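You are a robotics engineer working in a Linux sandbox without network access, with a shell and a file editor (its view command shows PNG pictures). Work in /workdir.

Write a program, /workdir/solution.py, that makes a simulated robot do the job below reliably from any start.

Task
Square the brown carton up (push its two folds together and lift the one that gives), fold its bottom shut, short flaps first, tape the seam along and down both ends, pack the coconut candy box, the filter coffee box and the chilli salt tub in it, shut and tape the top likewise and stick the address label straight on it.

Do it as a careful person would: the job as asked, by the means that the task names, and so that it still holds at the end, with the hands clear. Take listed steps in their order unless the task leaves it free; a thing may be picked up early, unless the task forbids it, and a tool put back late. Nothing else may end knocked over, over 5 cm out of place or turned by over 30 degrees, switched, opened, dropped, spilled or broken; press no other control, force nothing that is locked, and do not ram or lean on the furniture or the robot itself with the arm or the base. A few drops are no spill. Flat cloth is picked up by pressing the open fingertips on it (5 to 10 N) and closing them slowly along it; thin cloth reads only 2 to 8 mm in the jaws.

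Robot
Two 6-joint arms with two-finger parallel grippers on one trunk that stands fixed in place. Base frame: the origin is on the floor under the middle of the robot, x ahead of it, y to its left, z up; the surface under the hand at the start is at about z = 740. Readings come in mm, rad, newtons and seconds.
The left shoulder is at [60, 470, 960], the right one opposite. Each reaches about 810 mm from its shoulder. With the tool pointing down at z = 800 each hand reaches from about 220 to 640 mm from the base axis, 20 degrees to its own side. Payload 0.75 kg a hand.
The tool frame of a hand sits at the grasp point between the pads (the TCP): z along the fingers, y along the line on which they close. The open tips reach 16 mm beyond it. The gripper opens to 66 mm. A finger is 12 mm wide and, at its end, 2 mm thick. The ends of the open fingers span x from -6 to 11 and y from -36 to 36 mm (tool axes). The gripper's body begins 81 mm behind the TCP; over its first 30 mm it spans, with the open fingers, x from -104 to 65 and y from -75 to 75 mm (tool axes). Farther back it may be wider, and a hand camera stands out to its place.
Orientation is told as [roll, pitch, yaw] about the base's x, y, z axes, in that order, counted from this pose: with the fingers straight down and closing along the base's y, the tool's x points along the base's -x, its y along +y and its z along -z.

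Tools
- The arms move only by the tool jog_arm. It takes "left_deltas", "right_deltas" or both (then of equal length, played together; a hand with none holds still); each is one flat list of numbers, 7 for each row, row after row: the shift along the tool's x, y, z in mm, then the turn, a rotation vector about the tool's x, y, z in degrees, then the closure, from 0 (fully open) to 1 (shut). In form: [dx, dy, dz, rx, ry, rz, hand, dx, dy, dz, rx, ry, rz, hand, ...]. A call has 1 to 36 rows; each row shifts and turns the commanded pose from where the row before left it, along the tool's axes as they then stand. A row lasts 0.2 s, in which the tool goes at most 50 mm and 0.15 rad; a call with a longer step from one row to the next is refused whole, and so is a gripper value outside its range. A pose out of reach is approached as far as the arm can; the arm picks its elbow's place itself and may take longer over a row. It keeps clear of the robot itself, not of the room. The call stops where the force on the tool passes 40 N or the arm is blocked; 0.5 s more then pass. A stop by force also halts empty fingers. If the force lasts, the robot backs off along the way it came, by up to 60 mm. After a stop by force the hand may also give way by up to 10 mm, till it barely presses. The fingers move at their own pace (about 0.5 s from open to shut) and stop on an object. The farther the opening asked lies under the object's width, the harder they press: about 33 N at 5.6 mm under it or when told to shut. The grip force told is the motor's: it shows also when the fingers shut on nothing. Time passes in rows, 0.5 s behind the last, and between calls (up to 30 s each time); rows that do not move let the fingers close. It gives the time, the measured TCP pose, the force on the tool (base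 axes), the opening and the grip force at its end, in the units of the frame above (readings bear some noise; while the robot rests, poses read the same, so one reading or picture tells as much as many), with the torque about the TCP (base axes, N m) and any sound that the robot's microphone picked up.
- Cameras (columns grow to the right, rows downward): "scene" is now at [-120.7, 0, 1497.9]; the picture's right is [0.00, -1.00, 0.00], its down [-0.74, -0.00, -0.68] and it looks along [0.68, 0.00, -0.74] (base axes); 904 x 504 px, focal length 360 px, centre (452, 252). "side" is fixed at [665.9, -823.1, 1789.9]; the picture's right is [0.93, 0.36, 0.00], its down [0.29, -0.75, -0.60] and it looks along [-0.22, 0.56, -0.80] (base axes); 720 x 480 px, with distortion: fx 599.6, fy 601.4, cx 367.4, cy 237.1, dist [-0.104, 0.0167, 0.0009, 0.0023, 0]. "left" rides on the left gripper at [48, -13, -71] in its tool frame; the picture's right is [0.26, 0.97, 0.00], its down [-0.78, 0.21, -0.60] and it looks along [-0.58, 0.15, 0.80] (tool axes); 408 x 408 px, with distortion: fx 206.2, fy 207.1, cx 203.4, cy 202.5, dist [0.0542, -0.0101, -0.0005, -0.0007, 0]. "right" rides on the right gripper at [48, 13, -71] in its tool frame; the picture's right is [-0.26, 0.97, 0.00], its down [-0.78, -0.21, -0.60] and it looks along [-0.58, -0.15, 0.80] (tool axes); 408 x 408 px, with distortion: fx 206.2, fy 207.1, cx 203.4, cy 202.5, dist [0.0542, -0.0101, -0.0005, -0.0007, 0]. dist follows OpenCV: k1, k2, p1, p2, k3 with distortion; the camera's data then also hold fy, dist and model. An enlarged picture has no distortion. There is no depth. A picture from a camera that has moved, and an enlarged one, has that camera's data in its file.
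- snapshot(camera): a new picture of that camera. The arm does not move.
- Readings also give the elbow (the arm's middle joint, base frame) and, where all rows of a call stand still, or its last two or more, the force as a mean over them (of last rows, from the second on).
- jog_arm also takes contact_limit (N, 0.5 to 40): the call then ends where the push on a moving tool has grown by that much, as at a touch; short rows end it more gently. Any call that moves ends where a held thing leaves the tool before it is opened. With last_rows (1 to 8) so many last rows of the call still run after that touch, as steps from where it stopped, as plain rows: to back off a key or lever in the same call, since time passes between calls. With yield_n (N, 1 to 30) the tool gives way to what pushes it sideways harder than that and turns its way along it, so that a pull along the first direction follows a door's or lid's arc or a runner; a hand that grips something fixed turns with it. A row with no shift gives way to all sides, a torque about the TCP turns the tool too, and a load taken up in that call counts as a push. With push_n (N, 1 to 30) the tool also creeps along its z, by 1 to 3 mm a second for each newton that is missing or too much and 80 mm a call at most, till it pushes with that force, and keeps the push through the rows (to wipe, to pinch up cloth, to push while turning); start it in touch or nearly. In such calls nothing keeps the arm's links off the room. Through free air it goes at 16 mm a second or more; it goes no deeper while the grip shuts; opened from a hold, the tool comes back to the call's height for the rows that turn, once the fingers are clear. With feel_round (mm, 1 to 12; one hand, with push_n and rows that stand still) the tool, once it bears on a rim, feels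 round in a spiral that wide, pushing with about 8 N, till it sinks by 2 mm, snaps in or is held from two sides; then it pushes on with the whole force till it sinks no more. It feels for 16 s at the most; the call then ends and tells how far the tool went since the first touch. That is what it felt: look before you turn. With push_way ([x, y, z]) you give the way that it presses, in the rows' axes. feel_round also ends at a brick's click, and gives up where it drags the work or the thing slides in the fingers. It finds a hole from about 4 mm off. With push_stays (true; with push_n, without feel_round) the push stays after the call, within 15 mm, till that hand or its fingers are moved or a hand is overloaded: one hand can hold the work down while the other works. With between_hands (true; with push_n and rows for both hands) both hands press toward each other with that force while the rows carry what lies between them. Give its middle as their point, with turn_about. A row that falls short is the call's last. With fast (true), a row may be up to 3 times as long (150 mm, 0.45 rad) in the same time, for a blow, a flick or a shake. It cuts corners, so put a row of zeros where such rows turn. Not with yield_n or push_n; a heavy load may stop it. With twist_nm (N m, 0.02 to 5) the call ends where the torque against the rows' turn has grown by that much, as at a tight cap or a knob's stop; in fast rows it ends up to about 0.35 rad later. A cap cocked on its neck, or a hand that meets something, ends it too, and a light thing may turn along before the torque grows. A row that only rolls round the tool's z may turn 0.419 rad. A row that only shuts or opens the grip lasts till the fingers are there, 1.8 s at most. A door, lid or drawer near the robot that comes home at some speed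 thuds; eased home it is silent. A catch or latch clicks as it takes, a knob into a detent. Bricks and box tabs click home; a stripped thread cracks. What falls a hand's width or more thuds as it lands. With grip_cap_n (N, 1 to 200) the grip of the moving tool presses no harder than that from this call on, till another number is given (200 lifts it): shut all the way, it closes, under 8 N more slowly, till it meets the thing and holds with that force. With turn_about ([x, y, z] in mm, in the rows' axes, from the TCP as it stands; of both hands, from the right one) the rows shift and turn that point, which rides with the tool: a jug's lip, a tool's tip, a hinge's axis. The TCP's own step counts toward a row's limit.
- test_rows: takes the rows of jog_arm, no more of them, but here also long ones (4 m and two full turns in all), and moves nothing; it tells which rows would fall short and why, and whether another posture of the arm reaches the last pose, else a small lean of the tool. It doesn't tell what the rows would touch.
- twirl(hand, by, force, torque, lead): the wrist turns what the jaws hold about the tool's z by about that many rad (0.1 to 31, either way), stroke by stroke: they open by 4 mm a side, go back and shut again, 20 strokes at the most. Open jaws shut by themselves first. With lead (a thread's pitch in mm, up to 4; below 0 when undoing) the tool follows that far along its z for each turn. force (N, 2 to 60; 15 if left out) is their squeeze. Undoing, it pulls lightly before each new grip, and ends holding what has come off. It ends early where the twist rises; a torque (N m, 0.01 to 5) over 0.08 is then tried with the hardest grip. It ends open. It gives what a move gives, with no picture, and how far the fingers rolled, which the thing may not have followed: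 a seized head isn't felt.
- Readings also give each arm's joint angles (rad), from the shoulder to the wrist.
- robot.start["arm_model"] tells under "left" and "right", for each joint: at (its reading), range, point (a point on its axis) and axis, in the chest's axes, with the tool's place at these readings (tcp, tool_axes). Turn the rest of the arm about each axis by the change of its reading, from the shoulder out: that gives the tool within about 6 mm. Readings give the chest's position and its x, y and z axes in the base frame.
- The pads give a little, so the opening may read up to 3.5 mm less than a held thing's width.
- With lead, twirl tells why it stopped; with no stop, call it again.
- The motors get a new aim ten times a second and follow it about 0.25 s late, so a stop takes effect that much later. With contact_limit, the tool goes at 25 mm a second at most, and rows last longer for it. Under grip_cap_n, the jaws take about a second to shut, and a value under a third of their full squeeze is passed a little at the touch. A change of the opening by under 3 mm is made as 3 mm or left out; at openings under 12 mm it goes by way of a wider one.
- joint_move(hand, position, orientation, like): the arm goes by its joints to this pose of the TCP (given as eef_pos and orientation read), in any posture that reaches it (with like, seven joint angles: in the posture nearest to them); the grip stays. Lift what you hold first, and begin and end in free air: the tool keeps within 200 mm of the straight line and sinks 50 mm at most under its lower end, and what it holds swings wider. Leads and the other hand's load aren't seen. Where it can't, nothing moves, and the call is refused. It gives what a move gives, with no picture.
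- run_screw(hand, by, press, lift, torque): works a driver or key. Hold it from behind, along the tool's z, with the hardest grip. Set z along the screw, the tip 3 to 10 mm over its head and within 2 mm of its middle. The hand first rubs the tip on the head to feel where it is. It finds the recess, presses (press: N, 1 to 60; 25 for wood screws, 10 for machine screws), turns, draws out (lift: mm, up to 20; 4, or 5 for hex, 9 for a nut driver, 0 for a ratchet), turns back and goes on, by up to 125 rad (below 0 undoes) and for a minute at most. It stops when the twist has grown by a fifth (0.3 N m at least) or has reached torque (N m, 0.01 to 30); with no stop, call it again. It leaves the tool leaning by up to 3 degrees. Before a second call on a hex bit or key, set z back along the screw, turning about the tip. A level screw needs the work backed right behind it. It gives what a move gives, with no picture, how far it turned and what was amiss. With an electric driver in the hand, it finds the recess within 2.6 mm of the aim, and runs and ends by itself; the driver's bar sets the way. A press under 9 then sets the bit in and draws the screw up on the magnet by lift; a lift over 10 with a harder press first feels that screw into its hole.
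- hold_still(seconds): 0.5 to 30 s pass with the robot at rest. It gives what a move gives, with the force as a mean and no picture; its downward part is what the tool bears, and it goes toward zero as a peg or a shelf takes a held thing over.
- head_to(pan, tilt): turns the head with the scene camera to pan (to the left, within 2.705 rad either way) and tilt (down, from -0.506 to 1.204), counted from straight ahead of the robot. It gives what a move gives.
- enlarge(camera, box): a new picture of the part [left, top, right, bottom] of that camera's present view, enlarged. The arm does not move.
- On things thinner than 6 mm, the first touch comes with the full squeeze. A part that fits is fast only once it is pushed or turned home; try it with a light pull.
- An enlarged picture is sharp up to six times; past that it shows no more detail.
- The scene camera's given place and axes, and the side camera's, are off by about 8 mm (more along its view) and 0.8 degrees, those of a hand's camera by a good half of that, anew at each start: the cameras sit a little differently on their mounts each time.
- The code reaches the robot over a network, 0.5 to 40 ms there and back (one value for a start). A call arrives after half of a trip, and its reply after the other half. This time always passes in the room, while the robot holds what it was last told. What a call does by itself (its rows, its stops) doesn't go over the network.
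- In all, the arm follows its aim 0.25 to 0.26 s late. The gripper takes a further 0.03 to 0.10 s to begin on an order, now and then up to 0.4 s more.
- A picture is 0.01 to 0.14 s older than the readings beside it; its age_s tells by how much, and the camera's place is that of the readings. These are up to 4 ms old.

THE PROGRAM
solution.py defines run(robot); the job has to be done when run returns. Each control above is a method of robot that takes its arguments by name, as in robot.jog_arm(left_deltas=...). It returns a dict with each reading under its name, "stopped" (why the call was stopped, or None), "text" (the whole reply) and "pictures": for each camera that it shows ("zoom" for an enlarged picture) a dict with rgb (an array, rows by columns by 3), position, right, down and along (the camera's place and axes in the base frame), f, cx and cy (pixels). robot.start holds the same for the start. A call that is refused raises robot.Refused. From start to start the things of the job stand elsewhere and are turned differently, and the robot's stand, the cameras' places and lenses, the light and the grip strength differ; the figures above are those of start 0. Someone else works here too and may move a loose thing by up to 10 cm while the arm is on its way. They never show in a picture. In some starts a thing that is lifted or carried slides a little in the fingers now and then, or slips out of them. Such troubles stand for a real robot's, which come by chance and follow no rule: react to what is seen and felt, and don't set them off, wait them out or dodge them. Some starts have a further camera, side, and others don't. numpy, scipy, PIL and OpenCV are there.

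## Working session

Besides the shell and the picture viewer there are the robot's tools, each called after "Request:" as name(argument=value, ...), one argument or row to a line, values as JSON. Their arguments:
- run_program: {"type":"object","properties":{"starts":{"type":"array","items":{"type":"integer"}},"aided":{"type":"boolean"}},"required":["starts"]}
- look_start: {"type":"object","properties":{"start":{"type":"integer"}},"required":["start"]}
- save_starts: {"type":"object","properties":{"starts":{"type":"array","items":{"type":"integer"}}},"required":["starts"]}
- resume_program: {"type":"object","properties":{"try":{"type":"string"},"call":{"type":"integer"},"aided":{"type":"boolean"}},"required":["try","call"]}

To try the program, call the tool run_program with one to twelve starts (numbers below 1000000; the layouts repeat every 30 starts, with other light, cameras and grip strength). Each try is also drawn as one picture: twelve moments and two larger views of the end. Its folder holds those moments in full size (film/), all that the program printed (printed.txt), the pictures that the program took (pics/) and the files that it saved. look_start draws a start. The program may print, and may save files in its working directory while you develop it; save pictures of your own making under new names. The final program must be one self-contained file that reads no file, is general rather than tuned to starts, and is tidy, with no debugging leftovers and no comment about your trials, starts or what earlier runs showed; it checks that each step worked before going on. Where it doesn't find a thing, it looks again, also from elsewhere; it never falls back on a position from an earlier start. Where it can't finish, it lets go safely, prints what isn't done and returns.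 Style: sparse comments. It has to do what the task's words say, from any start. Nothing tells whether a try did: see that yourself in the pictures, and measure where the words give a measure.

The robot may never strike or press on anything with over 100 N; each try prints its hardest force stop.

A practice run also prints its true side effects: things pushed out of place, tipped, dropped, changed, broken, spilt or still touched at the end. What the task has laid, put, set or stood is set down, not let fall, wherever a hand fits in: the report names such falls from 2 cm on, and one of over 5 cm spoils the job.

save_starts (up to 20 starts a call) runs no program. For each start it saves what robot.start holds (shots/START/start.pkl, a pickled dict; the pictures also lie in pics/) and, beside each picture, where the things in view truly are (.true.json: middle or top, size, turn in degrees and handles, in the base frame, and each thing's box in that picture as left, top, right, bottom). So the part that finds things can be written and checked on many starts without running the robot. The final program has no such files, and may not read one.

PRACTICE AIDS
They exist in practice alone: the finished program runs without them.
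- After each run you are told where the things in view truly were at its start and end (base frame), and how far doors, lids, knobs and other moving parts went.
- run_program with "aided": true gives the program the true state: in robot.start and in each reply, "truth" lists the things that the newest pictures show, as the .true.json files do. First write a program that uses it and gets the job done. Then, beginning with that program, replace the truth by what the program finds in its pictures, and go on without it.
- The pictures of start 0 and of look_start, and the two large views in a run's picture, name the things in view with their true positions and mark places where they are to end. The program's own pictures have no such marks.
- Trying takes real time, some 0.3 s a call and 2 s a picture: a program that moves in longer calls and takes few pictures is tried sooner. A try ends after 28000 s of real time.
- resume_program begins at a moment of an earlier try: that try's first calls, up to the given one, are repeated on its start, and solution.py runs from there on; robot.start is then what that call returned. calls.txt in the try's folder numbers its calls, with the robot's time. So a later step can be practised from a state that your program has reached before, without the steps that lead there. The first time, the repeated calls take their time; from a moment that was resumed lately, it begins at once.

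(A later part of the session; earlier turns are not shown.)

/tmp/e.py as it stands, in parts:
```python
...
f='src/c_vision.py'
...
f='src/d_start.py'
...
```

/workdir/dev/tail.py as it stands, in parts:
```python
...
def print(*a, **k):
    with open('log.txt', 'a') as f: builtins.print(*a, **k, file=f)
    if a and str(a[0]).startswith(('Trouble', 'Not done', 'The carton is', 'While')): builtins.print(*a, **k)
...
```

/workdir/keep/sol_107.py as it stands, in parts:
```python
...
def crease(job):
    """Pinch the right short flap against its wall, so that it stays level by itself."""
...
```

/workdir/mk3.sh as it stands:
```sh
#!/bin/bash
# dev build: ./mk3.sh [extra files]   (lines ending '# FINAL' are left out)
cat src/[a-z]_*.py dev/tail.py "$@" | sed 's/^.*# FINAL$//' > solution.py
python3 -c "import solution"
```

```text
truly, at the start (base frame, mm): brown carton middle [354.0, -7.0, 742.0], turned -80.0 degrees; coconut candy box middle [364.0, 169.0, 757.0], turned 8.0 degrees; brown carton inside top [311.0, -15.0, 823.0], turned -80.0 degrees; filter coffee box middle [436.0, 292.0, 760.0], turned 129.0 degrees; chilli salt tub middle [524.0, 111.0, 763.0], turned 138.0 degrees; address label middle [643.0, 206.0, 815.0], turned -98.0 degrees; brown carton back wall middle [383.0, -164.0, 751.0], turned to 178.0 degrees (shut 90.0, open 0.0); brown carton back bottom flap middle [293.0, -181.0, 751.0], turned to 0.0 degrees (shut 90.0, open 0.0); brown carton front bottom flap middle [265.0, -23.0, 742.0], turned to 0.0 degrees (shut 90.0, open 0.0); brown carton left wall middle [349.0, 23.0, 748.0], turned to 2.0 degrees (shut 90.0, open 0.0); brown carton right wall middle [388.0, -194.0, 745.0], turned to 2.0 degrees (shut 90.0, open 0.0); brown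 carton left bottom flap middle [263.0, 7.0, 748.0], turned to 0.0 degrees (shut 90.0, open 0.0); brown carton right bottom flap middle [302.0, -210.0, 745.0], turned to -0.0 degrees (shut 90.0, open 0.0); brown carton back top flap middle [473.0, -148.0, 751.0], turned to 0.0 degrees (shut 90.0, open 0.0); brown carton front top flap middle [444.0, 9.0, 742.0], turned to 0.0 degrees (shut 90.0, open 0.0); brown carton left top flap middle [435.0, 38.0, 748.0], turned to 0.0 degrees (shut 90.0, open 0.0)
truly, at the end (base frame, mm): brown carton middle [445.0, -215.0, 792.0], turned -95.0 degrees; coconut candy box middle [387.0, -156.0, 764.0], turned -6.0 degrees; brown carton inside top [364.0, -209.0, 748.0], turned -95.0 degrees; filter coffee box middle [397.0, -218.0, 765.0], turned -5.0 degrees; chilli salt tub middle [318.0, -208.0, 766.0], turned -18.0 degrees; address label middle [325.0, -203.0, 845.0], turned 175.0 degrees; brown carton right top flap middle [358.0, -279.0, 839.0], turned to 90.0 degrees (shut 90.0, open 0.0); brown carton front top flap middle [405.0, -212.0, 843.0], turned to 90.3 degrees (shut 90.0, open 0.0); brown carton back top flap middle [323.0, -204.0, 843.0], turned to 90.3 degrees (shut 90.0, open 0.0); brown carton right wall middle [355.0, -320.0, 792.0], turned to 90.3 degrees (shut 90.0, open 0.0)
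truly, parts that move: brown carton back wall turns from 90 (shut) to 0 (open) degrees: 178 at the start, 45 to 178 on the way, 89.7 at the end; brown carton back bottom flap turns from 90 (shut) to 0 (open) degrees: 0 at the start, 0 to 90.4 on the way, 90 at the end; brown carton front bottom flap turns from 90 (shut) to 0 (open) degrees: 0 at the start, 0 to 90.3 on the way, 90 at the end; brown carton left wall turns from 90 (shut) to 0 (open) degrees: 2 at the start, 2 to 135 on the way, 90.3 at the end; brown carton right wall turns from 90 (shut) to 0 (open) degrees: 2 at the start, 2 to 135 on the way, 90.3 at the end; brown carton left bottom flap turns from 90 (shut) to 0 (open) degrees: 0 at the start, 0 to 105.7 on the way, 89.7 at the end; brown carton right bottom flap turns from 90 (shut) to 0 (open) degrees: -0 at the start, -0 to 153.9 on the way, 89.7 at the end; brown carton back top flap turns from 90 (shut) to 0 (open) degrees: 0 at the start, -0.8 to 90.3 on the way, 90.3 at the end
The carton is packed, taped and labelled.

start 201: the program ran to its end; ended at 830 s after 541 calls; force stops 0; side effects: none; picture: runs/107_start201/film.png
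truly, at the start (base frame, mm): brown carton middle [450.0, -120.0, 742.0], turned -90.0 degrees; coconut candy box middle [370.0, 60.0, 757.0], turned 0.0 degrees; brown carton inside top [405.0, -120.0, 823.0], turned -90.0 degrees; filter coffee box middle [360.0, 145.0, 760.0], turned 0.0 degrees; chilli salt tub middle [314.0, 313.0, 763.0], turned 159.0 degrees; address label middle [555.0, 160.0, 815.0], turned -90.0 degrees; brown carton left bottom flap middle [363.0, -90.0, 748.0], turned to 0.0 degrees (shut 90.0, open 0.0); brown carton front bottom flap middle [359.0, -120.0, 742.0], turned to 0.0 degrees (shut 90.0, open 0.0); brown carton left wall middle [450.0, -90.0, 748.0], turned to 2.0 degrees (shut 90.0, open 0.0); brown carton back bottom flap middle [359.0, -280.0, 751.0], turned to 0.0 degrees (shut 90.0, open 0.0); brown carton left top flap middle [537.0, -90.0, 748.0], turned to 0.0 degrees (shut 90.0, open 0.0); brown carton back wall middle [450.0, -280.0, 751.0], turned to 178.0 degrees (shut 90.0, open 0.0); brown carton front top flap middle [541.0, -120.0, 742.0], turned to 0.0 degrees (shut 90.0, open 0.0); brown carton right bottom flap middle [363.0, -310.0, 745.0], turned to -0.0 degrees (shut 90.0, open 0.0); brown carton right wall middle [450.0, -310.0, 745.0], turned to 2.0 degrees (shut 90.0, open 0.0); brown carton back top flap middle [541.0, -280.0, 751.0], turned to 0.0 degrees (shut 90.0, open 0.0)
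truly, at the end (base frame, mm): brown carton middle [449.0, -215.0, 792.0], turned -90.0 degrees; coconut candy box middle [379.0, -159.0, 764.0], turned 2.0 degrees; brown carton inside top [367.0, -215.0, 748.0], turned -90.0 degrees; filter coffee box middle [402.0, -221.0, 765.0], turned 0.0 degrees; chilli salt tub middle [319.0, -217.0, 767.0], turned -22.0 degrees; address label middle [329.0, -213.0, 845.0], turned 180.0 degrees; brown carton right top flap middle [367.0, -286.0, 838.0], turned to 91.6 degrees (shut 90.0, open 0.0); brown carton front top flap middle [408.0, -215.0, 843.0], turned to 90.2 degrees (shut 90.0, open 0.0); brown carton back top flap middle [326.0, -215.0, 843.0], turned to 90.3 degrees (shut 90.0, open 0.0); brown carton right wall middle [366.0, -327.0, 792.0], turned to 89.8 degrees (shut 90.0, open 0.0); brown carton left top flap middle [368.0, -144.0, 839.0], turned to 90.0 degrees (shut 90.0, open 0.0)
truly, parts that move: brown carton left bottom flap turns from 90 (shut) to 0 (open) degrees: 0 at the start, 0 to 104.9 on the way, 89.7 at the end; brown carton front bottom flap turns from 90 (shut) to 0 (open) degrees: 0 at the start, 0 to 90.3 on the way, 90 at the end; brown carton left wall turns from 90 (shut) to 0 (open) degrees: 2 at the start, 2 to 135 on the way, 89.8 at the end; brown carton back bottom flap turns from 90 (shut) to 0 (open) degrees: 0 at the start, 0 to 90.7 on the way, 90 at the end; brown carton left top flap turns from 90 (shut) to 0 (open) degrees: 0 at the start, 0 to 105.3 on the way, 90 at the end; brown carton back wall turns from 90 (shut) to 0 (open) degrees: 178 at the start, 45 to 178 on the way, 90.2 at the end; brown carton front top flap turns from 90 (shut) to 0 (open) degrees: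 0 at the start, -1.1 to 90.5 on the way, 90.2 at the end; brown carton right bottom flap turns from 90 (shut) to 0 (open) degrees: -0 at the start, -0 to 158.7 on the way, 89.7 at the end
The carton is packed, taped and labelled.

start 202: the program ran to its end; ended at 857 s after 547 calls; force stops 0; side effects: none; picture: runs/107_start202/film.png
truly, at the start (base frame, mm): brown carton middle [450.0, -120.0, 742.0], turned -90.0 degrees; coconut candy box middle [384.0, 58.0, 757.0], turned 0.0 degrees; brown carton inside top [405.0, -120.0, 823.0], turned -90.0 degrees; filter coffee box middle [560.0, 37.0, 760.0], turned 5.0 degrees; chilli salt tub middle [381.0, 291.0, 763.0], turned -164.0 degrees; address label middle [555.0, 160.0, 815.0], turned -90.0 degrees; brown carton left bottom flap middle [363.0, -90.0, 748.0], turned to 0.0 degrees (shut 90.0, open 0.0); brown carton front bottom flap middle [359.0, -120.0, 742.0], turned to 0.0 degrees (shut 90.0, open 0.0); brown carton left wall middle [450.0, -90.0, 748.0], turned to 2.0 degrees (shut 90.0, open 0.0); brown carton back bottom flap middle [359.0, -280.0, 751.0], turned to 0.0 degrees (shut 90.0, open 0.0); brown carton back wall middle [450.0, -280.0, 751.0], turned to 178.0 degrees (shut 90.0, open 0.0); brown carton right bottom flap middle [363.0, -310.0, 745.0], turned to -0.0 degrees (shut 90.0, open 0.0); brown carton left top flap middle [537.0, -90.0, 748.0], turned to 0.0 degrees (shut 90.0, open 0.0); brown carton front top flap middle [541.0, -120.0, 742.0], turned to 0.0 degrees (shut 90.0, open 0.0); brown carton right wall middle [450.0, -310.0, 745.0], turned to 2.0 degrees (shut 90.0, open 0.0); brown carton back top flap middle [541.0, -280.0, 751.0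], turned to 0.0 degrees (shut 90.0, open 0.0)
truly, at the end (base frame, mm): brown carton middle [442.0, -219.0, 792.0], turned -90.0 degrees; coconut candy box middle [375.0, -163.0, 764.0], turned 0.0 degrees; brown carton inside top [360.0, -219.0, 748.0], turned -90.0 degrees; filter coffee box middle [394.0, -224.0, 765.0], turned 0.0 degrees; chilli salt tub middle [307.0, -220.0, 767.0], turned 15.0 degrees; address label middle [321.0, -215.0, 845.0], turned 180.0 degrees; brown carton right top flap middle [361.0, -289.0, 839.0], turned to 90.4 degrees (shut 90.0, open 0.0); brown carton front top flap middle [401.0, -219.0, 843.0], turned to 90.2 degrees (shut 90.0, open 0.0); brown carton back top flap middle [319.0, -216.0, 843.0], turned to 90.3 degrees (shut 90.0, open 0.0); brown carton right wall middle [360.0, -329.0, 792.0], turned to 91.2 degrees (shut 90.0, open 0.0); brown carton left top flap middle [359.0, -146.0, 839.0], turned to 90.0 degrees (shut 90.0, open 0.0)
truly, parts that move: brown carton left bottom flap turns from 90 (shut) to 0 (open) degrees: 0 at the start, 0 to 106.1 on the way, 89.7 at the end; brown carton front bottom flap turns from 90 (shut) to 0 (open) degrees: 0 at the start, 0 to 90.3 on the way, 90 at the end; brown carton left wall turns from 90 (shut) to 0 (open) degrees: 2 at the start, 2 to 135 on the way, 91.2 at the end; brown carton back bottom flap turns from 90 (shut) to 0 (open) degrees: 0 at the start, 0 to 90.5 on the way, 90 at the end; brown carton back wall turns from 90 (shut) to 0 (open) degrees: 178 at the start, 45 to 178 on the way, 88.8 at the end; brown carton right bottom flap turns from 90 (shut) to 0 (open) degrees: -0 at the start, -0 to 153.1 on the way, 89.7 at the end; brown carton left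 top flap turns from 90 (shut) to 0 (open) degrees: 0 at the start, 0 to 105.8 on the way, 90 at the end; brown carton front top flap turns from 90 (shut) to 0 (open) degrees: 0 at the start, -0.9 to 90.3 on the way, 90.2 at the end
The carton is packed, taped and labelled.

start 203: the program ran to its end; ended at 857 s after 560 calls; force stops 0; side effects: none; picture: runs/107_start203/film.png
truly, at the start (base frame, mm): brown carton middle [450.0, -70.0, 742.0], turned -90.0 degrees; coconut candy box middle [398.0, 339.0, 757.0], turned 107.0 degrees; brown carton inside top [405.0, -70.0, 823.0], turned -90.0 degrees; filter coffee box middle [340.0, 221.0, 760.0], turned 6.0 degrees; chilli salt tub middle [476.0, 118.0, 763.0], turned -91.0 degrees; address label middle [555.0, 210.0, 815.0], turned -90.0 degrees; label feeder middle [581.0, 210.0, 777.0], turned -90.0 degrees; brown carton left bottom flap middle [363.0, -40.0, 748.0], turned to 0.0 degrees (shut 90.0, open 0.0); brown carton front bottom flap middle [359.0, -70.0, 742.0], turned to 0.0 degrees (shut 90.0, open 0.0); brown carton back bottom flap middle [359.0, -230.0, 751.0], turned to 0.0 degrees (shut 90.0, open 0.0); brown carton left wall middle [450.0, -40.0, 748.0], turned to 2.0 degrees (shut 90.0, open 0.0); brown carton right bottom flap middle [363.0, -260.0, 745.0], turned to -0.0 degrees (shut 90.0, open 0.0); brown carton back wall middle [450.0, -230.0, 751.0], turned to 178.0 degrees (shut 90.0, open 0.0); brown carton right wall middle [450.0, -260.0, 745.0], turned to 2.0 degrees (shut 90.0, open 0.0); brown carton left top flap middle [537.0, -40.0, 748.0], turned to 0.0 degrees (shut 90.0, open 0.0); brown carton front top flap middle [541.0, -70.0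, 742.0], turned to 0.0 degrees (shut 90.0, open 0.0)
truly, at the end (base frame, mm): brown carton middle [443.0, -210.0, 792.0], turned -92.0 degrees; coconut candy box middle [379.0, -158.0, 764.0], turned -2.0 degrees; brown carton inside top [361.0, -207.0, 748.0], turned -92.0 degrees; filter coffee box middle [395.0, -221.0, 766.0], turned -1.0 degrees; chilli salt tub middle [310.0, -215.0, 768.0], turned 87.0 degrees; address label middle [322.0, -208.0, 845.0], turned 178.0 degrees; brown carton right top flap middle [358.0, -279.0, 838.0], turned to 92.1 degrees (shut 90.0, open 0.0); brown carton front top flap middle [402.0, -208.0, 843.0], turned to 90.2 degrees (shut 90.0, open 0.0); brown carton back top flap middle [320.0, -206.0, 843.0], turned to 90.3 degrees (shut 90.0, open 0.0); brown carton right wall middle [356.0, -319.0, 792.0], turned to 89.4 degrees (shut 90.0, open 0.0)
truly, parts that move: brown carton left bottom flap turns from 90 (shut) to 0 (open) degrees: 0 at the start, 0 to 106.9 on the way, 89.7 at the end; brown carton front bottom flap turns from 90 (shut) to 0 (open) degrees: 0 at the start, -1.1 to 90.3 on the way, 90 at the end; brown carton back bottom flap turns from 90 (shut) to 0 (open) degrees: 0 at the start, -0.7 to 90.5 on the way, 90 at the end; brown carton left wall turns from 90 (shut) to 0 (open) degrees: 2 at the start, 2 to 135 on the way, 89.4 at the end; brown carton right bottom flap turns from 90 (shut) to 0 (open) degrees: -0 at the start, -0 to 156.2 on the way, 89.7 at the end; brown carton back wall turns from 90 (shut) to 0 (open) degrees: 178 at the start, 45 to 178 on the way, 90.6 at the end; brown carton right wall turns from 90 (shut) to 0 (open) degrees: 2 at the start, 2 to 135 on the way, 89.4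 at the end; brown carton left top flap turns from 90 (shut) to 0 (open) degrees: 0 at the start, 0 to 105.7 on the way, 90 at the end
The carton is packed, taped and labelled.

start 204: the program ran to its end; ended at 1892 s after 1297 calls; force stops 0; side effects: none; picture: runs/107_start204/film.png
truly, at the start (base frame, mm): brown carton middle [436.0, -91.0, 742.0], turned -89.0 degrees; coconut candy box middle [429.0, 98.0, 757.0], turned 16.0 degrees; brown carton inside top [391.0, -92.0, 823.0], turned -89.0 degrees; filter coffee box middle [434.0, 245.0, 760.0], turned -141.0 degrees; chilli salt tub middle [316.0, 316.0, 763.0], turned 62.0 degrees; address label middle [587.0, 222.0, 815.0], turned -111.0 degrees; brown carton left bottom flap middle [348.0, -63.0, 748.0], turned to 0.0 degrees (shut 90.0, open 0.0); brown carton front bottom flap middle [344.0, -93.0, 742.0], turned to 0.0 degrees (shut 90.0, open 0.0); brown carton left wall middle [435.0, -61.0, 748.0], turned to 2.0 degrees (shut 90.0, open 0.0); brown carton back bottom flap middle [347.0, -253.0, 751.0], turned to 0.0 degrees (shut 90.0, open 0.0); brown carton left top flap middle [523.0, -60.0, 748.0], turned to 0.0 degrees (shut 90.0, open 0.0); brown carton front top flap middle [527.0, -90.0, 742.0], turned to 0.0 degrees (shut 90.0, open 0.0); brown carton back wall middle [438.0, -251.0, 751.0], turned to 178.0 degrees (shut 90.0, open 0.0); brown carton right bottom flap middle [352.0, -283.0, 745.0], turned to -0.0 degrees (shut 90.0, open 0.0); brown carton right wall middle [439.0, -282.0, 745.0], turned to 2.0 degrees (shut 90.0, open 0.0); brown carton back top flap middle [530.0, -250.0, 751.0], turned to 0.0 degrees (shut 90.0, open 0.0)
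truly, at the end (base frame, mm): brown carton middle [442.0, -238.0, 792.0], turned -96.0 degrees; coconut candy box middle [383.0, -182.0, 764.0], turned -5.0 degrees; brown carton inside top [361.0, -229.0, 748.0], turned -96.0 degrees; filter coffee box middle [394.0, -244.0, 766.0], turned 174.0 degrees; chilli salt tub middle [307.0, -227.0, 767.0], turned -124.0 degrees; address label middle [587.0, 222.0, 815.0], turned -111.0 degrees; brown carton right top flap middle [353.0, -300.0, 839.0], turned to 90.6 degrees (shut 90.0, open 0.0); brown carton back top flap middle [320.0, -224.0, 843.0], turned to 90.3 degrees (shut 90.0, open 0.0); brown carton front top flap middle [402.0, -234.0, 843.0], turned to 90.3 degrees (shut 90.0, open 0.0); brown carton left top flap middle [368.0, -158.0, 839.0], turned to 90.0 degrees (shut 90.0, open 0.0); brown carton right wall middle [349.0, -340.0, 792.0], turned to 90.2 degrees (shut 90.0, open 0.0); brown carton back wall middle [279.0, -220.0, 792.0], turned to 89.8 degrees (shut 90.0, open 0.0)
truly, parts that move: brown carton left bottom flap turns from 90 (shut) to 0 (open) degrees: 0 at the start, 0 to 106.3 on the way, 89.7 at the end; brown carton front bottom flap turns from 90 (shut) to 0 (open) degrees: 0 at the start, 0 to 90.3 on the way, 90 at the end; brown carton left wall turns from 90 (shut) to 0 (open) degrees: 2 at the start, 2 to 135 on the way, 90.2 at the end; brown carton back bottom flap turns from 90 (shut) to 0 (open) degrees: 0 at the start, 0 to 90.6 on the way, 90 at the end; brown carton left top flap turns from 90 (shut) to 0 (open) degrees: 0 at the start, 0 to 105.9 on the way, 90 at the end; brown carton front top flap turns from 90 (shut) to 0 (open) degrees: 0 at the start, -0.4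 to 90.4 on the way, 90.3 at the end; brown carton back wall turns from 90 (shut) to 0 (open) degrees: 178 at the start, 45 to 178 on the way, 89.8 at the end; brown carton right bottom flap turns from 90 (shut) to 0 (open) degrees: -0 at the start, -0 to 156.2 on the way, 89.7 at the end
Trouble taping the top: the tape does not cover the seam and both ends.
Trouble taping the top: the tape does not cover the seam and both ends.
Trouble taping the top: the tape does not cover the seam and both ends.
Trouble taping the top: the tape does not cover the seam and both ends.
Trouble taping the top: the tape does not cover the seam and both ends.
Trouble taping the top: the tape does not cover the seam and both ends.
Trouble taping the top: the tape does not cover the seam and both ends.
Trouble taping the top: the tape does not cover the seam and both ends.
Not done: taping the top, sticking the label on.

start 205: the program ran to its end; ended at 848 s after 550 calls; force stops 0; side effects: none; picture: runs/107_start205/film.png
truly, at the start (base frame, mm): brown carton middle [418.0, -112.0, 742.0], turned -106.0 degrees; coconut candy box middle [314.0, 84.0, 757.0], turned 15.0 degrees; brown carton inside top [375.0, -100.0, 823.0], turned -106.0 degrees; filter coffee box middle [457.0, 305.0, 760.0], turned -170.0 degrees; chilli salt tub middle [313.0, 211.0, 763.0], turned -9.0 degrees; address label middle [456.0, 190.0, 815.0], turned -101.0 degrees; label feeder middle [481.0, 185.0, 777.0], turned -101.0 degrees; brown carton front bottom flap middle [330.0, -88.0, 742.0], turned to 0.0 degrees (shut 90.0, open 0.0); brown carton left bottom flap middle [342.0, -60.0, 748.0], turned to 0.0 degrees (shut 90.0, open 0.0); brown carton back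 bottom flap middle [287.0, -242.0, 751.0], turned to 0.0 degrees (shut 90.0, open 0.0); brown carton left wall middle [427.0, -83.0, 748.0], turned to 2.0 degrees (shut 90.0, open 0.0); brown carton back wall middle [375.0, -266.0, 751.0], turned to 178.0 degrees (shut 90.0, open 0.0); brown carton right bottom flap middle [283.0, -272.0, 745.0], turned to -0.0 degrees (shut 90.0, open 0.0); brown carton right wall middle [367.0, -296.0, 745.0], turned to 2.0 degrees (shut 90.0, open 0.0); brown carton left top flap middle [511.0, -107.0, 748.0], turned to 0.0 degrees (shut 90.0, open 0.0); brown carton front top flap middle [506.0, -137.0, 742.0], turned to 0.0 degrees (shut 90.0, open 0.0)
truly, at the end (base frame, mm): brown carton middle [451.0, -216.0, 792.0], turned -93.0 degrees; coconut candy box middle [389.0, -160.0, 764.0], turned -3.0 degrees; brown carton inside top [369.0, -212.0, 748.0], turned -93.0 degrees; filter coffee box middle [403.0, -221.0, 765.0], turned 177.0 degrees; chilli salt tub middle [317.0, -214.0, 768.0], turned -162.0 degrees; address label middle [329.0, -208.0, 845.0], turned 177.0 degrees; brown carton right top flap middle [367.0, -282.0, 838.0], turned to 91.2 degrees (shut 90.0, open 0.0); brown carton front top flap middle [410.0, -214.0, 843.0], turned to 90.2 degrees (shut 90.0, open 0.0); brown carton back top flap middle [328.0, -206.0, 843.0], turned to 90.3 degrees (shut 90.0, open 0.0); brown carton right wall middle [364.0, -322.0, 792.0], turned to 91.4 degrees (shut 90.0, open 0.0); brown carton left top flap middle [371.0, -139.0, 839.0], turned to 90.0 degrees (shut 90.0, open 0.0)
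truly, parts that move: brown carton front bottom flap turns from 90 (shut) to 0 (open) degrees: 0 at the start, 0 to 90.3 on the way, 90 at the end; brown carton left bottom flap turns from 90 (shut) to 0 (open) degrees: 0 at the start, 0 to 105.7 on the way, 89.7 at the end; brown carton back bottom flap turns from 90 (shut) to 0 (open) degrees: 0 at the start, 0 to 90.8 on the way, 90 at the end; brown carton left wall turns from 90 (shut) to 0 (open) degrees: 2 at the start, 2 to 135 on the way, 91.4 at the end; brown carton back wall turns from 90 (shut) to 0 (open) degrees: 178 at the start, 45 to 178 on the way, 88.6 at the end; brown carton right bottom flap turns from 90 (shut) to 0 (open) degrees: -0 at the start, -0 to 156.9 on the way, 89.7 at the end; brown carton right wall turns from 90 (shut) to 0 (open) degrees: 2 at the start, 2 to 135 on the way, 91.4 at the end; brown carton left top flap turns from 90 (shut) to 0 (open) degrees: 0 at the start, -0.1 to 105.9 on the way, 90 at the end
The carton is packed, taped and labelled.
```

```bash
cd /workdir
python3 - <<'E'
from PIL import Image
import glob,numpy as np
fs=sorted(glob.glob('runs/107_start204/pics/*_zoom.png'),key=lambda f:int(f.split('/')[-1].split('_')[0]))
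sq=[f for f in fs if Image.open(f).size[0]==Image.open(f).size[1]]
print([f.split('/')[-1][:-9] for f in sq])
sel=sq[-16:]
rows=[]
for k in (0,2,14):
    a,b=sel[k:k+2]; top=fs[fs.index(a)-1]
    rows.append(np.hstack([np.array(Image.open(top).convert('RGB').resize((590,330)))]+[np.array(Image.open(x).convert('RGB').resize((330,330))) for x in (a,b)]))
Image.fromarray(np.vstack(rows)).save('v/m.png')
E
```

```text
['314', '315', '349', '353', '370', '374', '392', '396', '412', '416', '433', '437', '452', '456', '596', '597', '706', '707', '815', '816', '925', '926', '1035', '1036', '1144', '1145', '1251', '1252', '1360', '1361']
```

View /workdir/v/m.png

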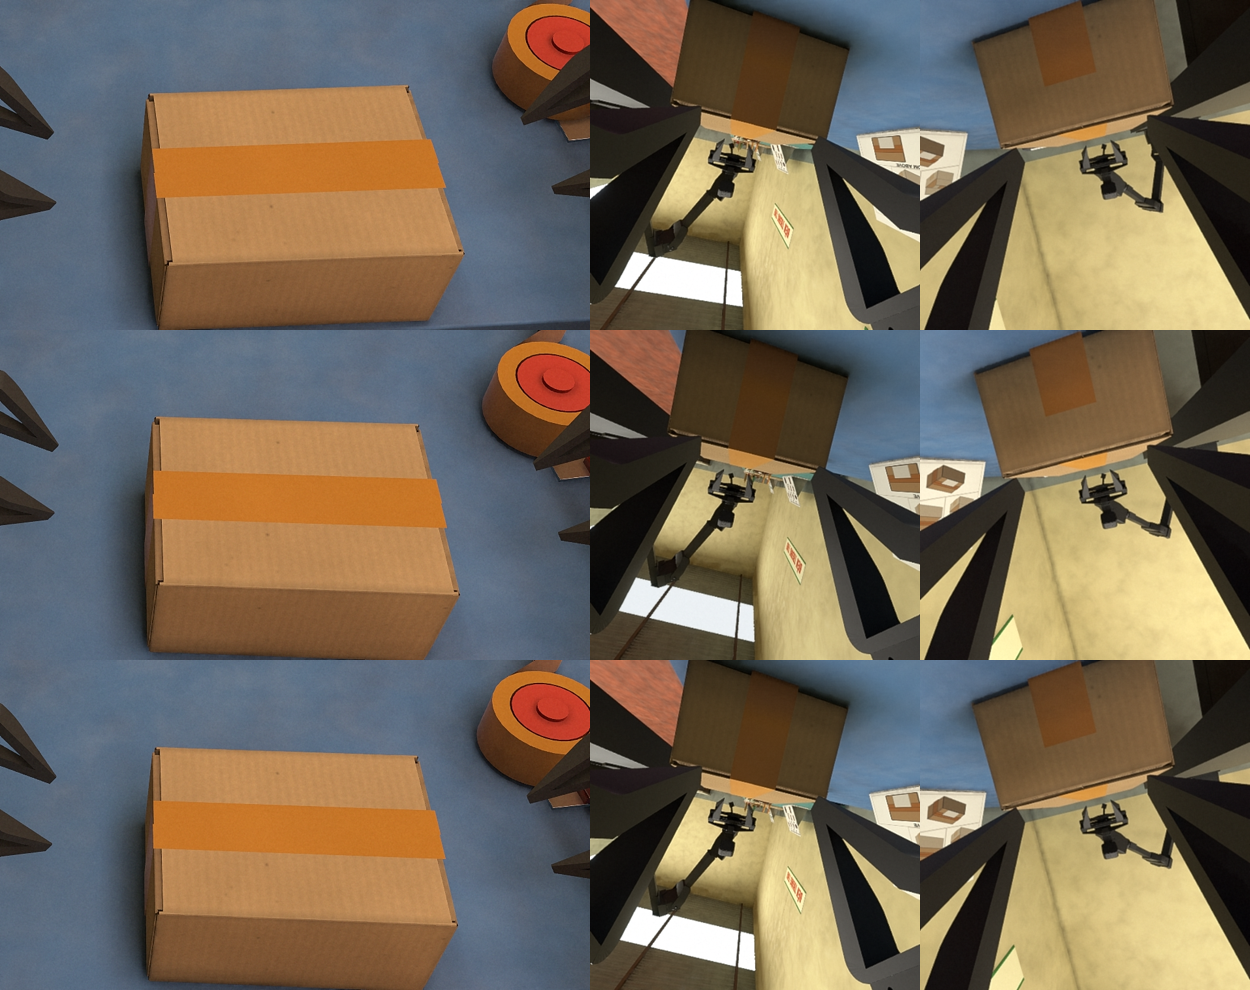

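```bash
cd /workdir && echo "TRIES = 2" > /tmp/t2tries.py && ./mk3.sh /tmp/t2tries.py && cat src/h_pack.py
```

```text
# ---------------------------------------------------------------- packing

BITE, PACKING_DIP, FLOOR = 16, 65, -SHORT_HINGE

# The right end stays empty, for the short flap there is bent far in.
Slot = namedtuple('Slot', 'x y azimuth roll offset')
SLOTS = {CANDY.name: Slot(27, 48, 0, 14, 14), TUB.name: Slot(-49, -10, 180, 0, 0), COFFEE.name: Slot(32, -10, 0, 0, 0)}


def footprint(good, pose):
    return pose.place(cuboid(np.linspace(-.5, .5, 7) * good.length, np.linspace(-.5, .5, 3) * good.width, (0,)))


class Grasp(namedtuple('Grasp', 'good turn dip offset')):
    """How the fingers take a good across its width."""

    def on(self, pose, up=0, gap=OPEN):
        P = pose.at(*Rz(self.turn) @ vec(self.offset, 0, self.good.height / 2 - BITE))
        return Way(P + Z * up, pose.R @ aimed(self.turn, self.dip), gap)


def grasps(job, good, pose, dips, offset=0):
    """The grasps that have room, the roomiest first."""
    options = [Grasp(good, turn, dip, offset) for dip in dips for turn in range(0, 360, 30 if good.axis == 'z' else 180)]
    rooms = {g: min(clearance(hand_points(g.on(pose, up)), obstacles(job, good)) for up in (0, 30, 60)) for g in options}
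    return sorted((g for g in options if rooms[g] > 1), key=lambda g: -min(rooms[g], 8))


def into_carton(job, grasp, pose):
    box, (x, y, azimuth, roll, _) = job.box, SLOTS[grasp.good.name]
    R = box.R @ Rx(roll) @ aimed(azimuth, PACKING_DIP)
    low = FLOOR + grasp.good.height - BITE + 2 + roll / 3
    stops = (x / 2, y / 3, 185), (x * .7, y / 2, 100), (x * .9, y / 2, 30), (x, y, low + 20), (x, y, low)
    lifted = grasp.on(pose, 90, 0)
    beside = box.at(10, 205, 185) if pose.P[1] > box.P[1] + 205 else vec(*pose.P[:2], box.P[2] + 185)
    return [lifted, Way(beside, lifted.towards(Way(ZERO, R), 2)[0].R, 0)] + [Way(box.at(*stop), R, 0) for stop in stops]


def looking_in(job, good):
    azimuth = SLOTS[good.name].azimuth
    return Way(job.box.at(15 * cos(azimuth), 0, 180), aimed(azimuth - 10, 103), OPEN)


def packing_grasp(job, good, pose):
    for grasp in grasps(job, good, pose, (PACKING_DIP,), SLOTS[good.name].offset):
        ways = [grasp.on(pose, 90), grasp.on(pose), *into_carton(job, grasp, pose), looking_in(job, good)]
        if job.right.best_posture(ways)[0] > .08:
            return grasp


def plan_handover(job, good):
    """A grasp for the left hand and a free place where the right hand can take the good."""
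    pose, blocks = job.goods[good], obstacles(job, good)
    options = [g for g in grasps(job, good, pose, (85, 70, 55, 45))
               if job.left.best_posture([g.on(pose, 90), g.on(pose)])[0] > .08]
    places = [(x, y, yaw) for x in range(300, 521, 25) for y in range(-20, 171, 25) for yaw in (0, 30, 60) if x > job.edge + 50]
    for x, y, yaw in sorted(places, key=lambda p: math.hypot(p[0] - job.work[0], p[1] - 50) + abs(p[2] - 30)):
        there = Pose(vec(x, y, pose.P[2]), Rz(yaw))
        if not options or clearance(footprint(good, there), blocks) < 22 or not packing_grasp(job, good, there):
            continue
        for grasp in options:
            for turn in (0, -60) if good.axis == 'z' else (0, 180):
                place = Pose(there.P, there.R @ Rz(turn - grasp.turn))
                ways = [grasp.on(pose, 90), grasp.on(pose), grasp.on(pose, 90), grasp.on(place, 90), grasp.on(place)]
                if clearance(hand_points(ways[-1]), blocks) > 5 and job.left.best_posture(ways)[0] > .08:
                    return grasp, place


def in_place(arm, good, pose, leeway):
    seen, quality = fit_good(arm.look(), good, [(*pose.P[:2], pose.yaw)], TABLE, ['table'])
    print('close', arm.side, good.colour, (seen.P - pose.P).round(1)[:2], round(wrap(seen.yaw - pose.yaw), 1), round(quality, 2), truth_good(arm, good, pose))  # DEV
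    return quality > .5 and norm(seen.P - pose.P) < leeway and abs(wrap(seen.yaw - pose.yaw)) < .6 * leeway


def has_in_fingers(arm, good):
    return min(abs(arm.gap + 1.5 - size) for size in (good.width, good.height)) < 4


def pick(job, arm, grasp, entry, onward):
    """Take the good, if the hand's camera still finds it in its place."""
    good, pose = grasp.good, job.goods[grasp.good]
    arm.enter([entry.opened(OPEN), grasp.on(pose, 90), grasp.on(pose)] + onward)
    arm.go(grasp.on(pose, 90), grasp.on(pose, 42), step=20)
    if not in_place(arm, good, pose, 23):
        raise Failed(f'the {good.name} has been moved')
    arm.go(grasp.on(pose, 26), grasp.on(pose, 8), step=8)
    if arm.now.P[2] - arm.goal.P[2] < 5:
        arm.go(grasp.on(pose), step=8)
        arm.grip(0, grip_cap_n=10)
    print('gripped', grasp[1:], lags(job))  # DEV
    if not has_in_fingers(arm, good) or not in_place(arm, good, pose, 38):
        arm.grip(OPEN)
        raise Failed(f'the {good.name} is not well in the fingers')


@contextmanager
def carrying(arm, good, ways):
    """Let go of the good afterwards; if it got no farther than half way, take it back to its place first."""
    start = arm.goal
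    arm.load = TIP, Z * 1.2
    arm.mind(good.name)
    try:
        yield
    except Failed:
        if arm.held and arm.now.P[2] > ways[-1].P[2] + 25:
            arm.go(Way(vec(*arm.now.P[:2], ways[1].P[2])), ways[1], ways[0], start, step=15)
        raise
    finally:
        print('carried', lags(arm), truth_good(arm, good, Pose(ways[-1].P, np.eye(3))), truth_box(arm)[:30])  # DEV
        arm.load = ZERO, ZERO
        arm.grip(min(OPEN, max(arm.gap, good.width) + 12))


def put_in(job, grasp, pose):
    right, good = job.right, grasp.good
    ways = into_carton(job, grasp, pose)
    pick(job, right, grasp, ways[1], ways + [looking_in(job, good)])
    job.carried = good
    with carrying(right, good, ways):
        right.go(*ways[:3], step=22)
        see_box(job, STRAIGHT)
        ways = into_carton(job, grasp, pose)
        if right.room(right.plan, ways[2:]) < 0:
            raise Failed('the carton has been moved out of reach')
        right.go(*ways[2:-2], step=22)
        right.go(*ways[-2:], step=12)
        if has_in_fingers(right, good):
            job.packed, job.carried = job.packed + [good], None
    right.go(*[way.opened(right.goal.gap) for way in ways[-2:1:-1]], step=20)
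    if job.carried:
        look_inside(job, good)


def hand_over(job, grasp, place):
    left, good = job.left, grasp.good
    ways = [grasp.on(job.goods[good], 90, 0)] + [grasp.on(place, up, 0) for up in (90, 15, -1)]
    pick(job, left, grasp, ways[0], ways)
    job.goods[good] = place
    with carrying(left, good, ways):
        left.go(*ways[:-2], step=22)
        left.go(*ways[-2:], step=12)
    left.shift(Z * 90, step=20)


def drag(job, good):
    """Slide a good that is hemmed in to where it has more room, under the fingertips."""
    left, pose, blocks = job.left, job.goods[good], obstacles(job, good)

    def worth(shift):
        rooms = [clearance(footprint(good, pose) + shift * u, blocks) for u in (.25, .5, .75, 1)]
        end = pose.P + shift
        free = min(rooms) > 0 and end[0] > job.edge + 50
        return free, min(rooms[-1], 70) - norm(end[:2] - (job.work[0], 170)) / 5

    shift = max((Rz(a) @ X * length for a in range(0, 360, 20) for length in (45, 90)), key=worth)
    top = Way(pose.at(0, 0, good.height / 2), aimed(heading(pose.P - SHOULDER['left']), 62), 16)
    path = [top.moved(Z * 15), top.pushing(-Z * 5), top.moved(shift).pushing(unit(shift) * 2 - Z * 5), top.moved(shift + Z * 20)]
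    left.enter([top.moved(Z * 90)] + path)
    left.go(*path, step=10)


def look_inside(job, good):
    """Count the good as packed if the carton shows more of its colour from above than the others account for."""
    right, box, view = job.right, job.box, looking_in(job, good)
    if right.parked:
        right.enter([view.moved(Z * 20), view])
    right.go(view)
    sight = right.look()
    Image.fromarray(sight.rgb).save(f'in{job.rig.n}.png')  # DEV

    def colour(g):
        return 'green' if g.colour == 'green' else 'warm'

    def top(g):
        return g.length * g.width * (math.pi / 4 if g.axis == 'z' else 1)

    inside = sight.draw([box.place(cuboid((-80, 80), (-110, 110), (FLOOR, FLOOR + 55)))]) > 0
    shown = sum(area for area, _ in sight.blobs(sight.colour(colour(good)) & inside, box.P[2] + FLOOR + 40, 300))
    print('inside', good.colour, round(shown), [round(top(g)) for g in job.packed + [good]], truth_good(job, good, box))  # DEV
    if shown > sum(top(g) for g in job.packed if colour(g) == colour(good)) + .4 * top(good):
        job.packed.append(good)
    job.carried = None


def pack_next(job):
    """Pack the first good that can be got at, or bring it nearer to that."""
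    for good, pose in job.goods.items():
        if grasp := packing_grasp(job, good, pose):
            return put_in(job, grasp, pose)
        if plan := plan_handover(job, good):
            return hand_over(job, *plan)
    drag(job, next(iter(job.goods)))


def pack(job):
    if job.carried:
        see_box(job, STRAIGHT)
        look_inside(job, job.carried)
    for _ in range(12):
        job.rig.withdraw()
        if len(job.packed) == len(GOODS):
            return
        centred(job, STRAIGHT)
        see_label(job)
        see_goods(job)
        pack_next(job)
    raise Failed('the goods did not get into the carton')
```

Request:
run_program(
  starts=[204,199],
  aided=true,
)

```text
start 204: the program ran to its end; ended at 971 s after 831 calls; force stops 0; side effects: none; picture: runs/108_start204/film.png
truly, at the start (base frame, mm): brown carton middle [436.0, -91.0, 742.0], turned -89.0 degrees; coconut candy box middle [429.0, 98.0, 757.0], turned 16.0 degrees; brown carton inside top [391.0, -92.0, 823.0], turned -89.0 degrees; filter coffee box middle [434.0, 245.0, 760.0], turned -141.0 degrees; chilli salt tub middle [316.0, 316.0, 763.0], turned 62.0 degrees; address label middle [587.0, 222.0, 815.0], turned -111.0 degrees; brown carton left bottom flap middle [348.0, -63.0, 748.0], turned to 0.0 degrees (shut 90.0, open 0.0); brown carton front bottom flap middle [344.0, -93.0, 742.0], turned to 0.0 degrees (shut 90.0, open 0.0); brown carton left wall middle [435.0, -61.0, 748.0], turned to 2.0 degrees (shut 90.0, open 0.0); brown carton back bottom flap middle [347.0, -253.0, 751.0], turned to 0.0 degrees (shut 90.0, open 0.0); brown carton left top flap middle [523.0, -60.0, 748.0], turned to 0.0 degrees (shut 90.0,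 open 0.0); brown carton front top flap middle [527.0, -90.0, 742.0], turned to 0.0 degrees (shut 90.0, open 0.0); brown carton back wall middle [438.0, -251.0, 751.0], turned to 178.0 degrees (shut 90.0, open 0.0); brown carton right bottom flap middle [352.0, -283.0, 745.0], turned to -0.0 degrees (shut 90.0, open 0.0); brown carton right wall middle [439.0, -282.0, 745.0], turned to 2.0 degrees (shut 90.0, open 0.0); brown carton back top flap middle [530.0, -250.0, 751.0], turned to 0.0 degrees (shut 90.0, open 0.0)
truly, at the end (base frame, mm): brown carton middle [442.0, -236.0, 792.0], turned -95.0 degrees; coconut candy box middle [381.0, -176.0, 764.0], turned -5.0 degrees; brown carton inside top [361.0, -229.0, 748.0], turned -95.0 degrees; filter coffee box middle [395.0, -242.0, 765.0], turned 174.0 degrees; chilli salt tub middle [307.0, -237.0, 769.0], turned -123.0 degrees; address label middle [587.0, 222.0, 815.0], turned -111.0 degrees; brown carton right top flap middle [355.0, -299.0, 837.0], turned to 93.4 degrees (shut 90.0, open 0.0); brown carton back top flap middle [320.0, -223.0, 843.0], turned to 90.3 degrees (shut 90.0, open 0.0); brown carton front top flap middle [402.0, -233.0, 843.0], turned to 90.3 degrees (shut 90.0, open 0.0); brown carton left top flap middle [367.0, -157.0, 839.0], turned to 90.1 degrees (shut 90.0, open 0.0); brown carton right wall middle [351.0, -339.0, 792.0], turned to 90.8 degrees (shut 90.0, open 0.0); brown carton back wall middle [280.0, -219.0, 792.0], turned to 89.2 degrees (shut 90.0, open 0.0)
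truly, parts that move: brown carton left bottom flap turns from 90 (shut) to 0 (open) degrees: 0 at the start, 0 to 106.6 on the way, 89.7 at the end; brown carton front bottom flap turns from 90 (shut) to 0 (open) degrees: 0 at the start, 0 to 90.3 on the way, 90 at the end; brown carton left wall turns from 90 (shut) to 0 (open) degrees: 2 at the start, 2 to 135 on the way, 90.8 at the end; brown carton back bottom flap turns from 90 (shut) to 0 (open) degrees: 0 at the start, 0 to 90.7 on the way, 90 at the end; brown carton left top flap turns from 90 (shut) to 0 (open) degrees: 0 at the start, 0 to 105.6 on the way, 90.1 at the end; brown carton front top flap turns from 90 (shut) to 0 (open) degrees: 0 at the start, -0.8 to 90.5 on the way, 90.3 at the end; brown carton back wall turns from 90 (shut) to 0 (open) degrees: 178 at the start, 45 to 178 on the way, 89.2 at the end; brown carton right bottom flap turns from 90 (shut) to 0 (open) degrees: -0 at the start, -0 to 157.2 on the way, 89.7 at the end
Trouble packing the goods: the coconut candy box has been moved.
Trouble taping the top: the tape does not cover the seam and both ends.
Trouble taping the top: the tape does not cover the seam and both ends.
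Not done: taping the top, sticking the label on.

start 199: the program ran to its end; ended at 842 s after 682 calls; force stops 0; side effects: none; picture: runs/108_start199/film.png
truly, at the start (base frame, mm): brown carton middle [357.0, -113.0, 742.0], turned -100.0 degrees; coconut candy box middle [553.0, 45.0, 757.0], turned -179.0 degrees; brown carton inside top [313.0, -106.0, 823.0], turned -100.0 degrees; filter coffee box middle [340.0, 293.0, 760.0], turned -140.0 degrees; chilli salt tub middle [398.0, 83.0, 763.0], turned -168.0 degrees; address label middle [559.0, 162.0, 815.0], turned -78.0 degrees; label feeder middle [585.0, 167.0, 777.0], turned -78.0 degrees; brown carton left wall middle [362.0, -83.0, 748.0], turned to 2.0 degrees (shut 90.0, open 0.0); brown carton left bottom flap middle [276.0, -69.0, 748.0], turned to 0.0 degrees (shut 90.0, open 0.0); brown carton front bottom flap middle [267.0, -98.0, 742.0], turned to 0.0 degrees (shut 90.0, open 0.0); brown carton back wall middle [330.0, -271.0, 751.0], turned to 178.0 degrees (shut 90.0, open 0.0); brown carton left top flap middle [448.0, -98.0, 748.0], turned to 0.0 degrees (shut 90.0, open 0.0); brown carton back bottom flap middle [240.0, -255.0, 751.0], turned to 0.0 degrees (shut 90.0, open 0.0); brown carton front top flap middle [447.0, -128.0, 742.0], turned to 0.0 degrees (shut 90.0, open 0.0); brown carton right wall middle [325.0, -301.0, 745.0], turned to 2.0 degrees (shut 90.0, open 0.0); brown carton back top flap middle [420.0, -286.0, 751.0], turned to 0.0 degrees (shut 90.0, open 0.0)
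truly, at the end (base frame, mm): brown carton middle [442.0, -218.0, 792.0], turned -92.0 degrees; coconut candy box middle [377.0, -155.0, 764.0], turned 176.0 degrees; brown carton inside top [360.0, -216.0, 748.0], turned -92.0 degrees; filter coffee box middle [394.0, -226.0, 766.0], turned -180.0 degrees; chilli salt tub middle [307.0, -216.0, 766.0], turned -15.0 degrees; address label middle [320.0, -212.0, 845.0], turned 179.0 degrees; brown carton right top flap middle [359.0, -285.0, 838.0], turned to 91.1 degrees (shut 90.0, open 0.0); brown carton front top flap middle [401.0, -217.0, 843.0], turned to 90.3 degrees (shut 90.0, open 0.0); brown carton back top flap middle [319.0, -211.0, 843.0], turned to 90.3 degrees (shut 90.0, open 0.0); brown carton right wall middle [357.0, -326.0, 792.0], turned to 91.1 degrees (shut 90.0, open 0.0); brown carton left top flap middle [361.0, -143.0, 839.0], turned to 90.0 degrees (shut 90.0, open 0.0); red tape gun middle [425.0, -513.0, 769.0], turned 12.0 degrees
truly, parts that move: brown carton left wall turns from 90 (shut) to 0 (open) degrees: 2 at the start, 2 to 135 on the way, 91.1 at the end; brown carton left bottom flap turns from 90 (shut) to 0 (open) degrees: 0 at the start, 0 to 105.5 on the way, 89.7 at the end; brown carton front bottom flap turns from 90 (shut) to 0 (open) degrees: 0 at the start, 0 to 90.3 on the way, 90 at the end; brown carton back wall turns from 90 (shut) to 0 (open) degrees: 178 at the start, 45 to 178 on the way, 88.9 at the end; brown carton left top flap turns from 90 (shut) to 0 (open) degrees: 0 at the start, -1.6 to 105.3 on the way, 90 at the end; brown carton back bottom flap turns from 90 (shut) to 0 (open) degrees: 0 at the start, 0 to 90.5 on the way, 90 at the end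; brown carton front top flap turns from 90 (shut) to 0 (open) degrees: 0 at the start, -0.8 to 90.4 on the way, 90.3 at the end; brown carton right wall turns from 90 (shut) to 0 (open) degrees: 2 at the start, 2 to 135 on the way, 91.1 at the end
The carton is packed, taped and labelled.
```

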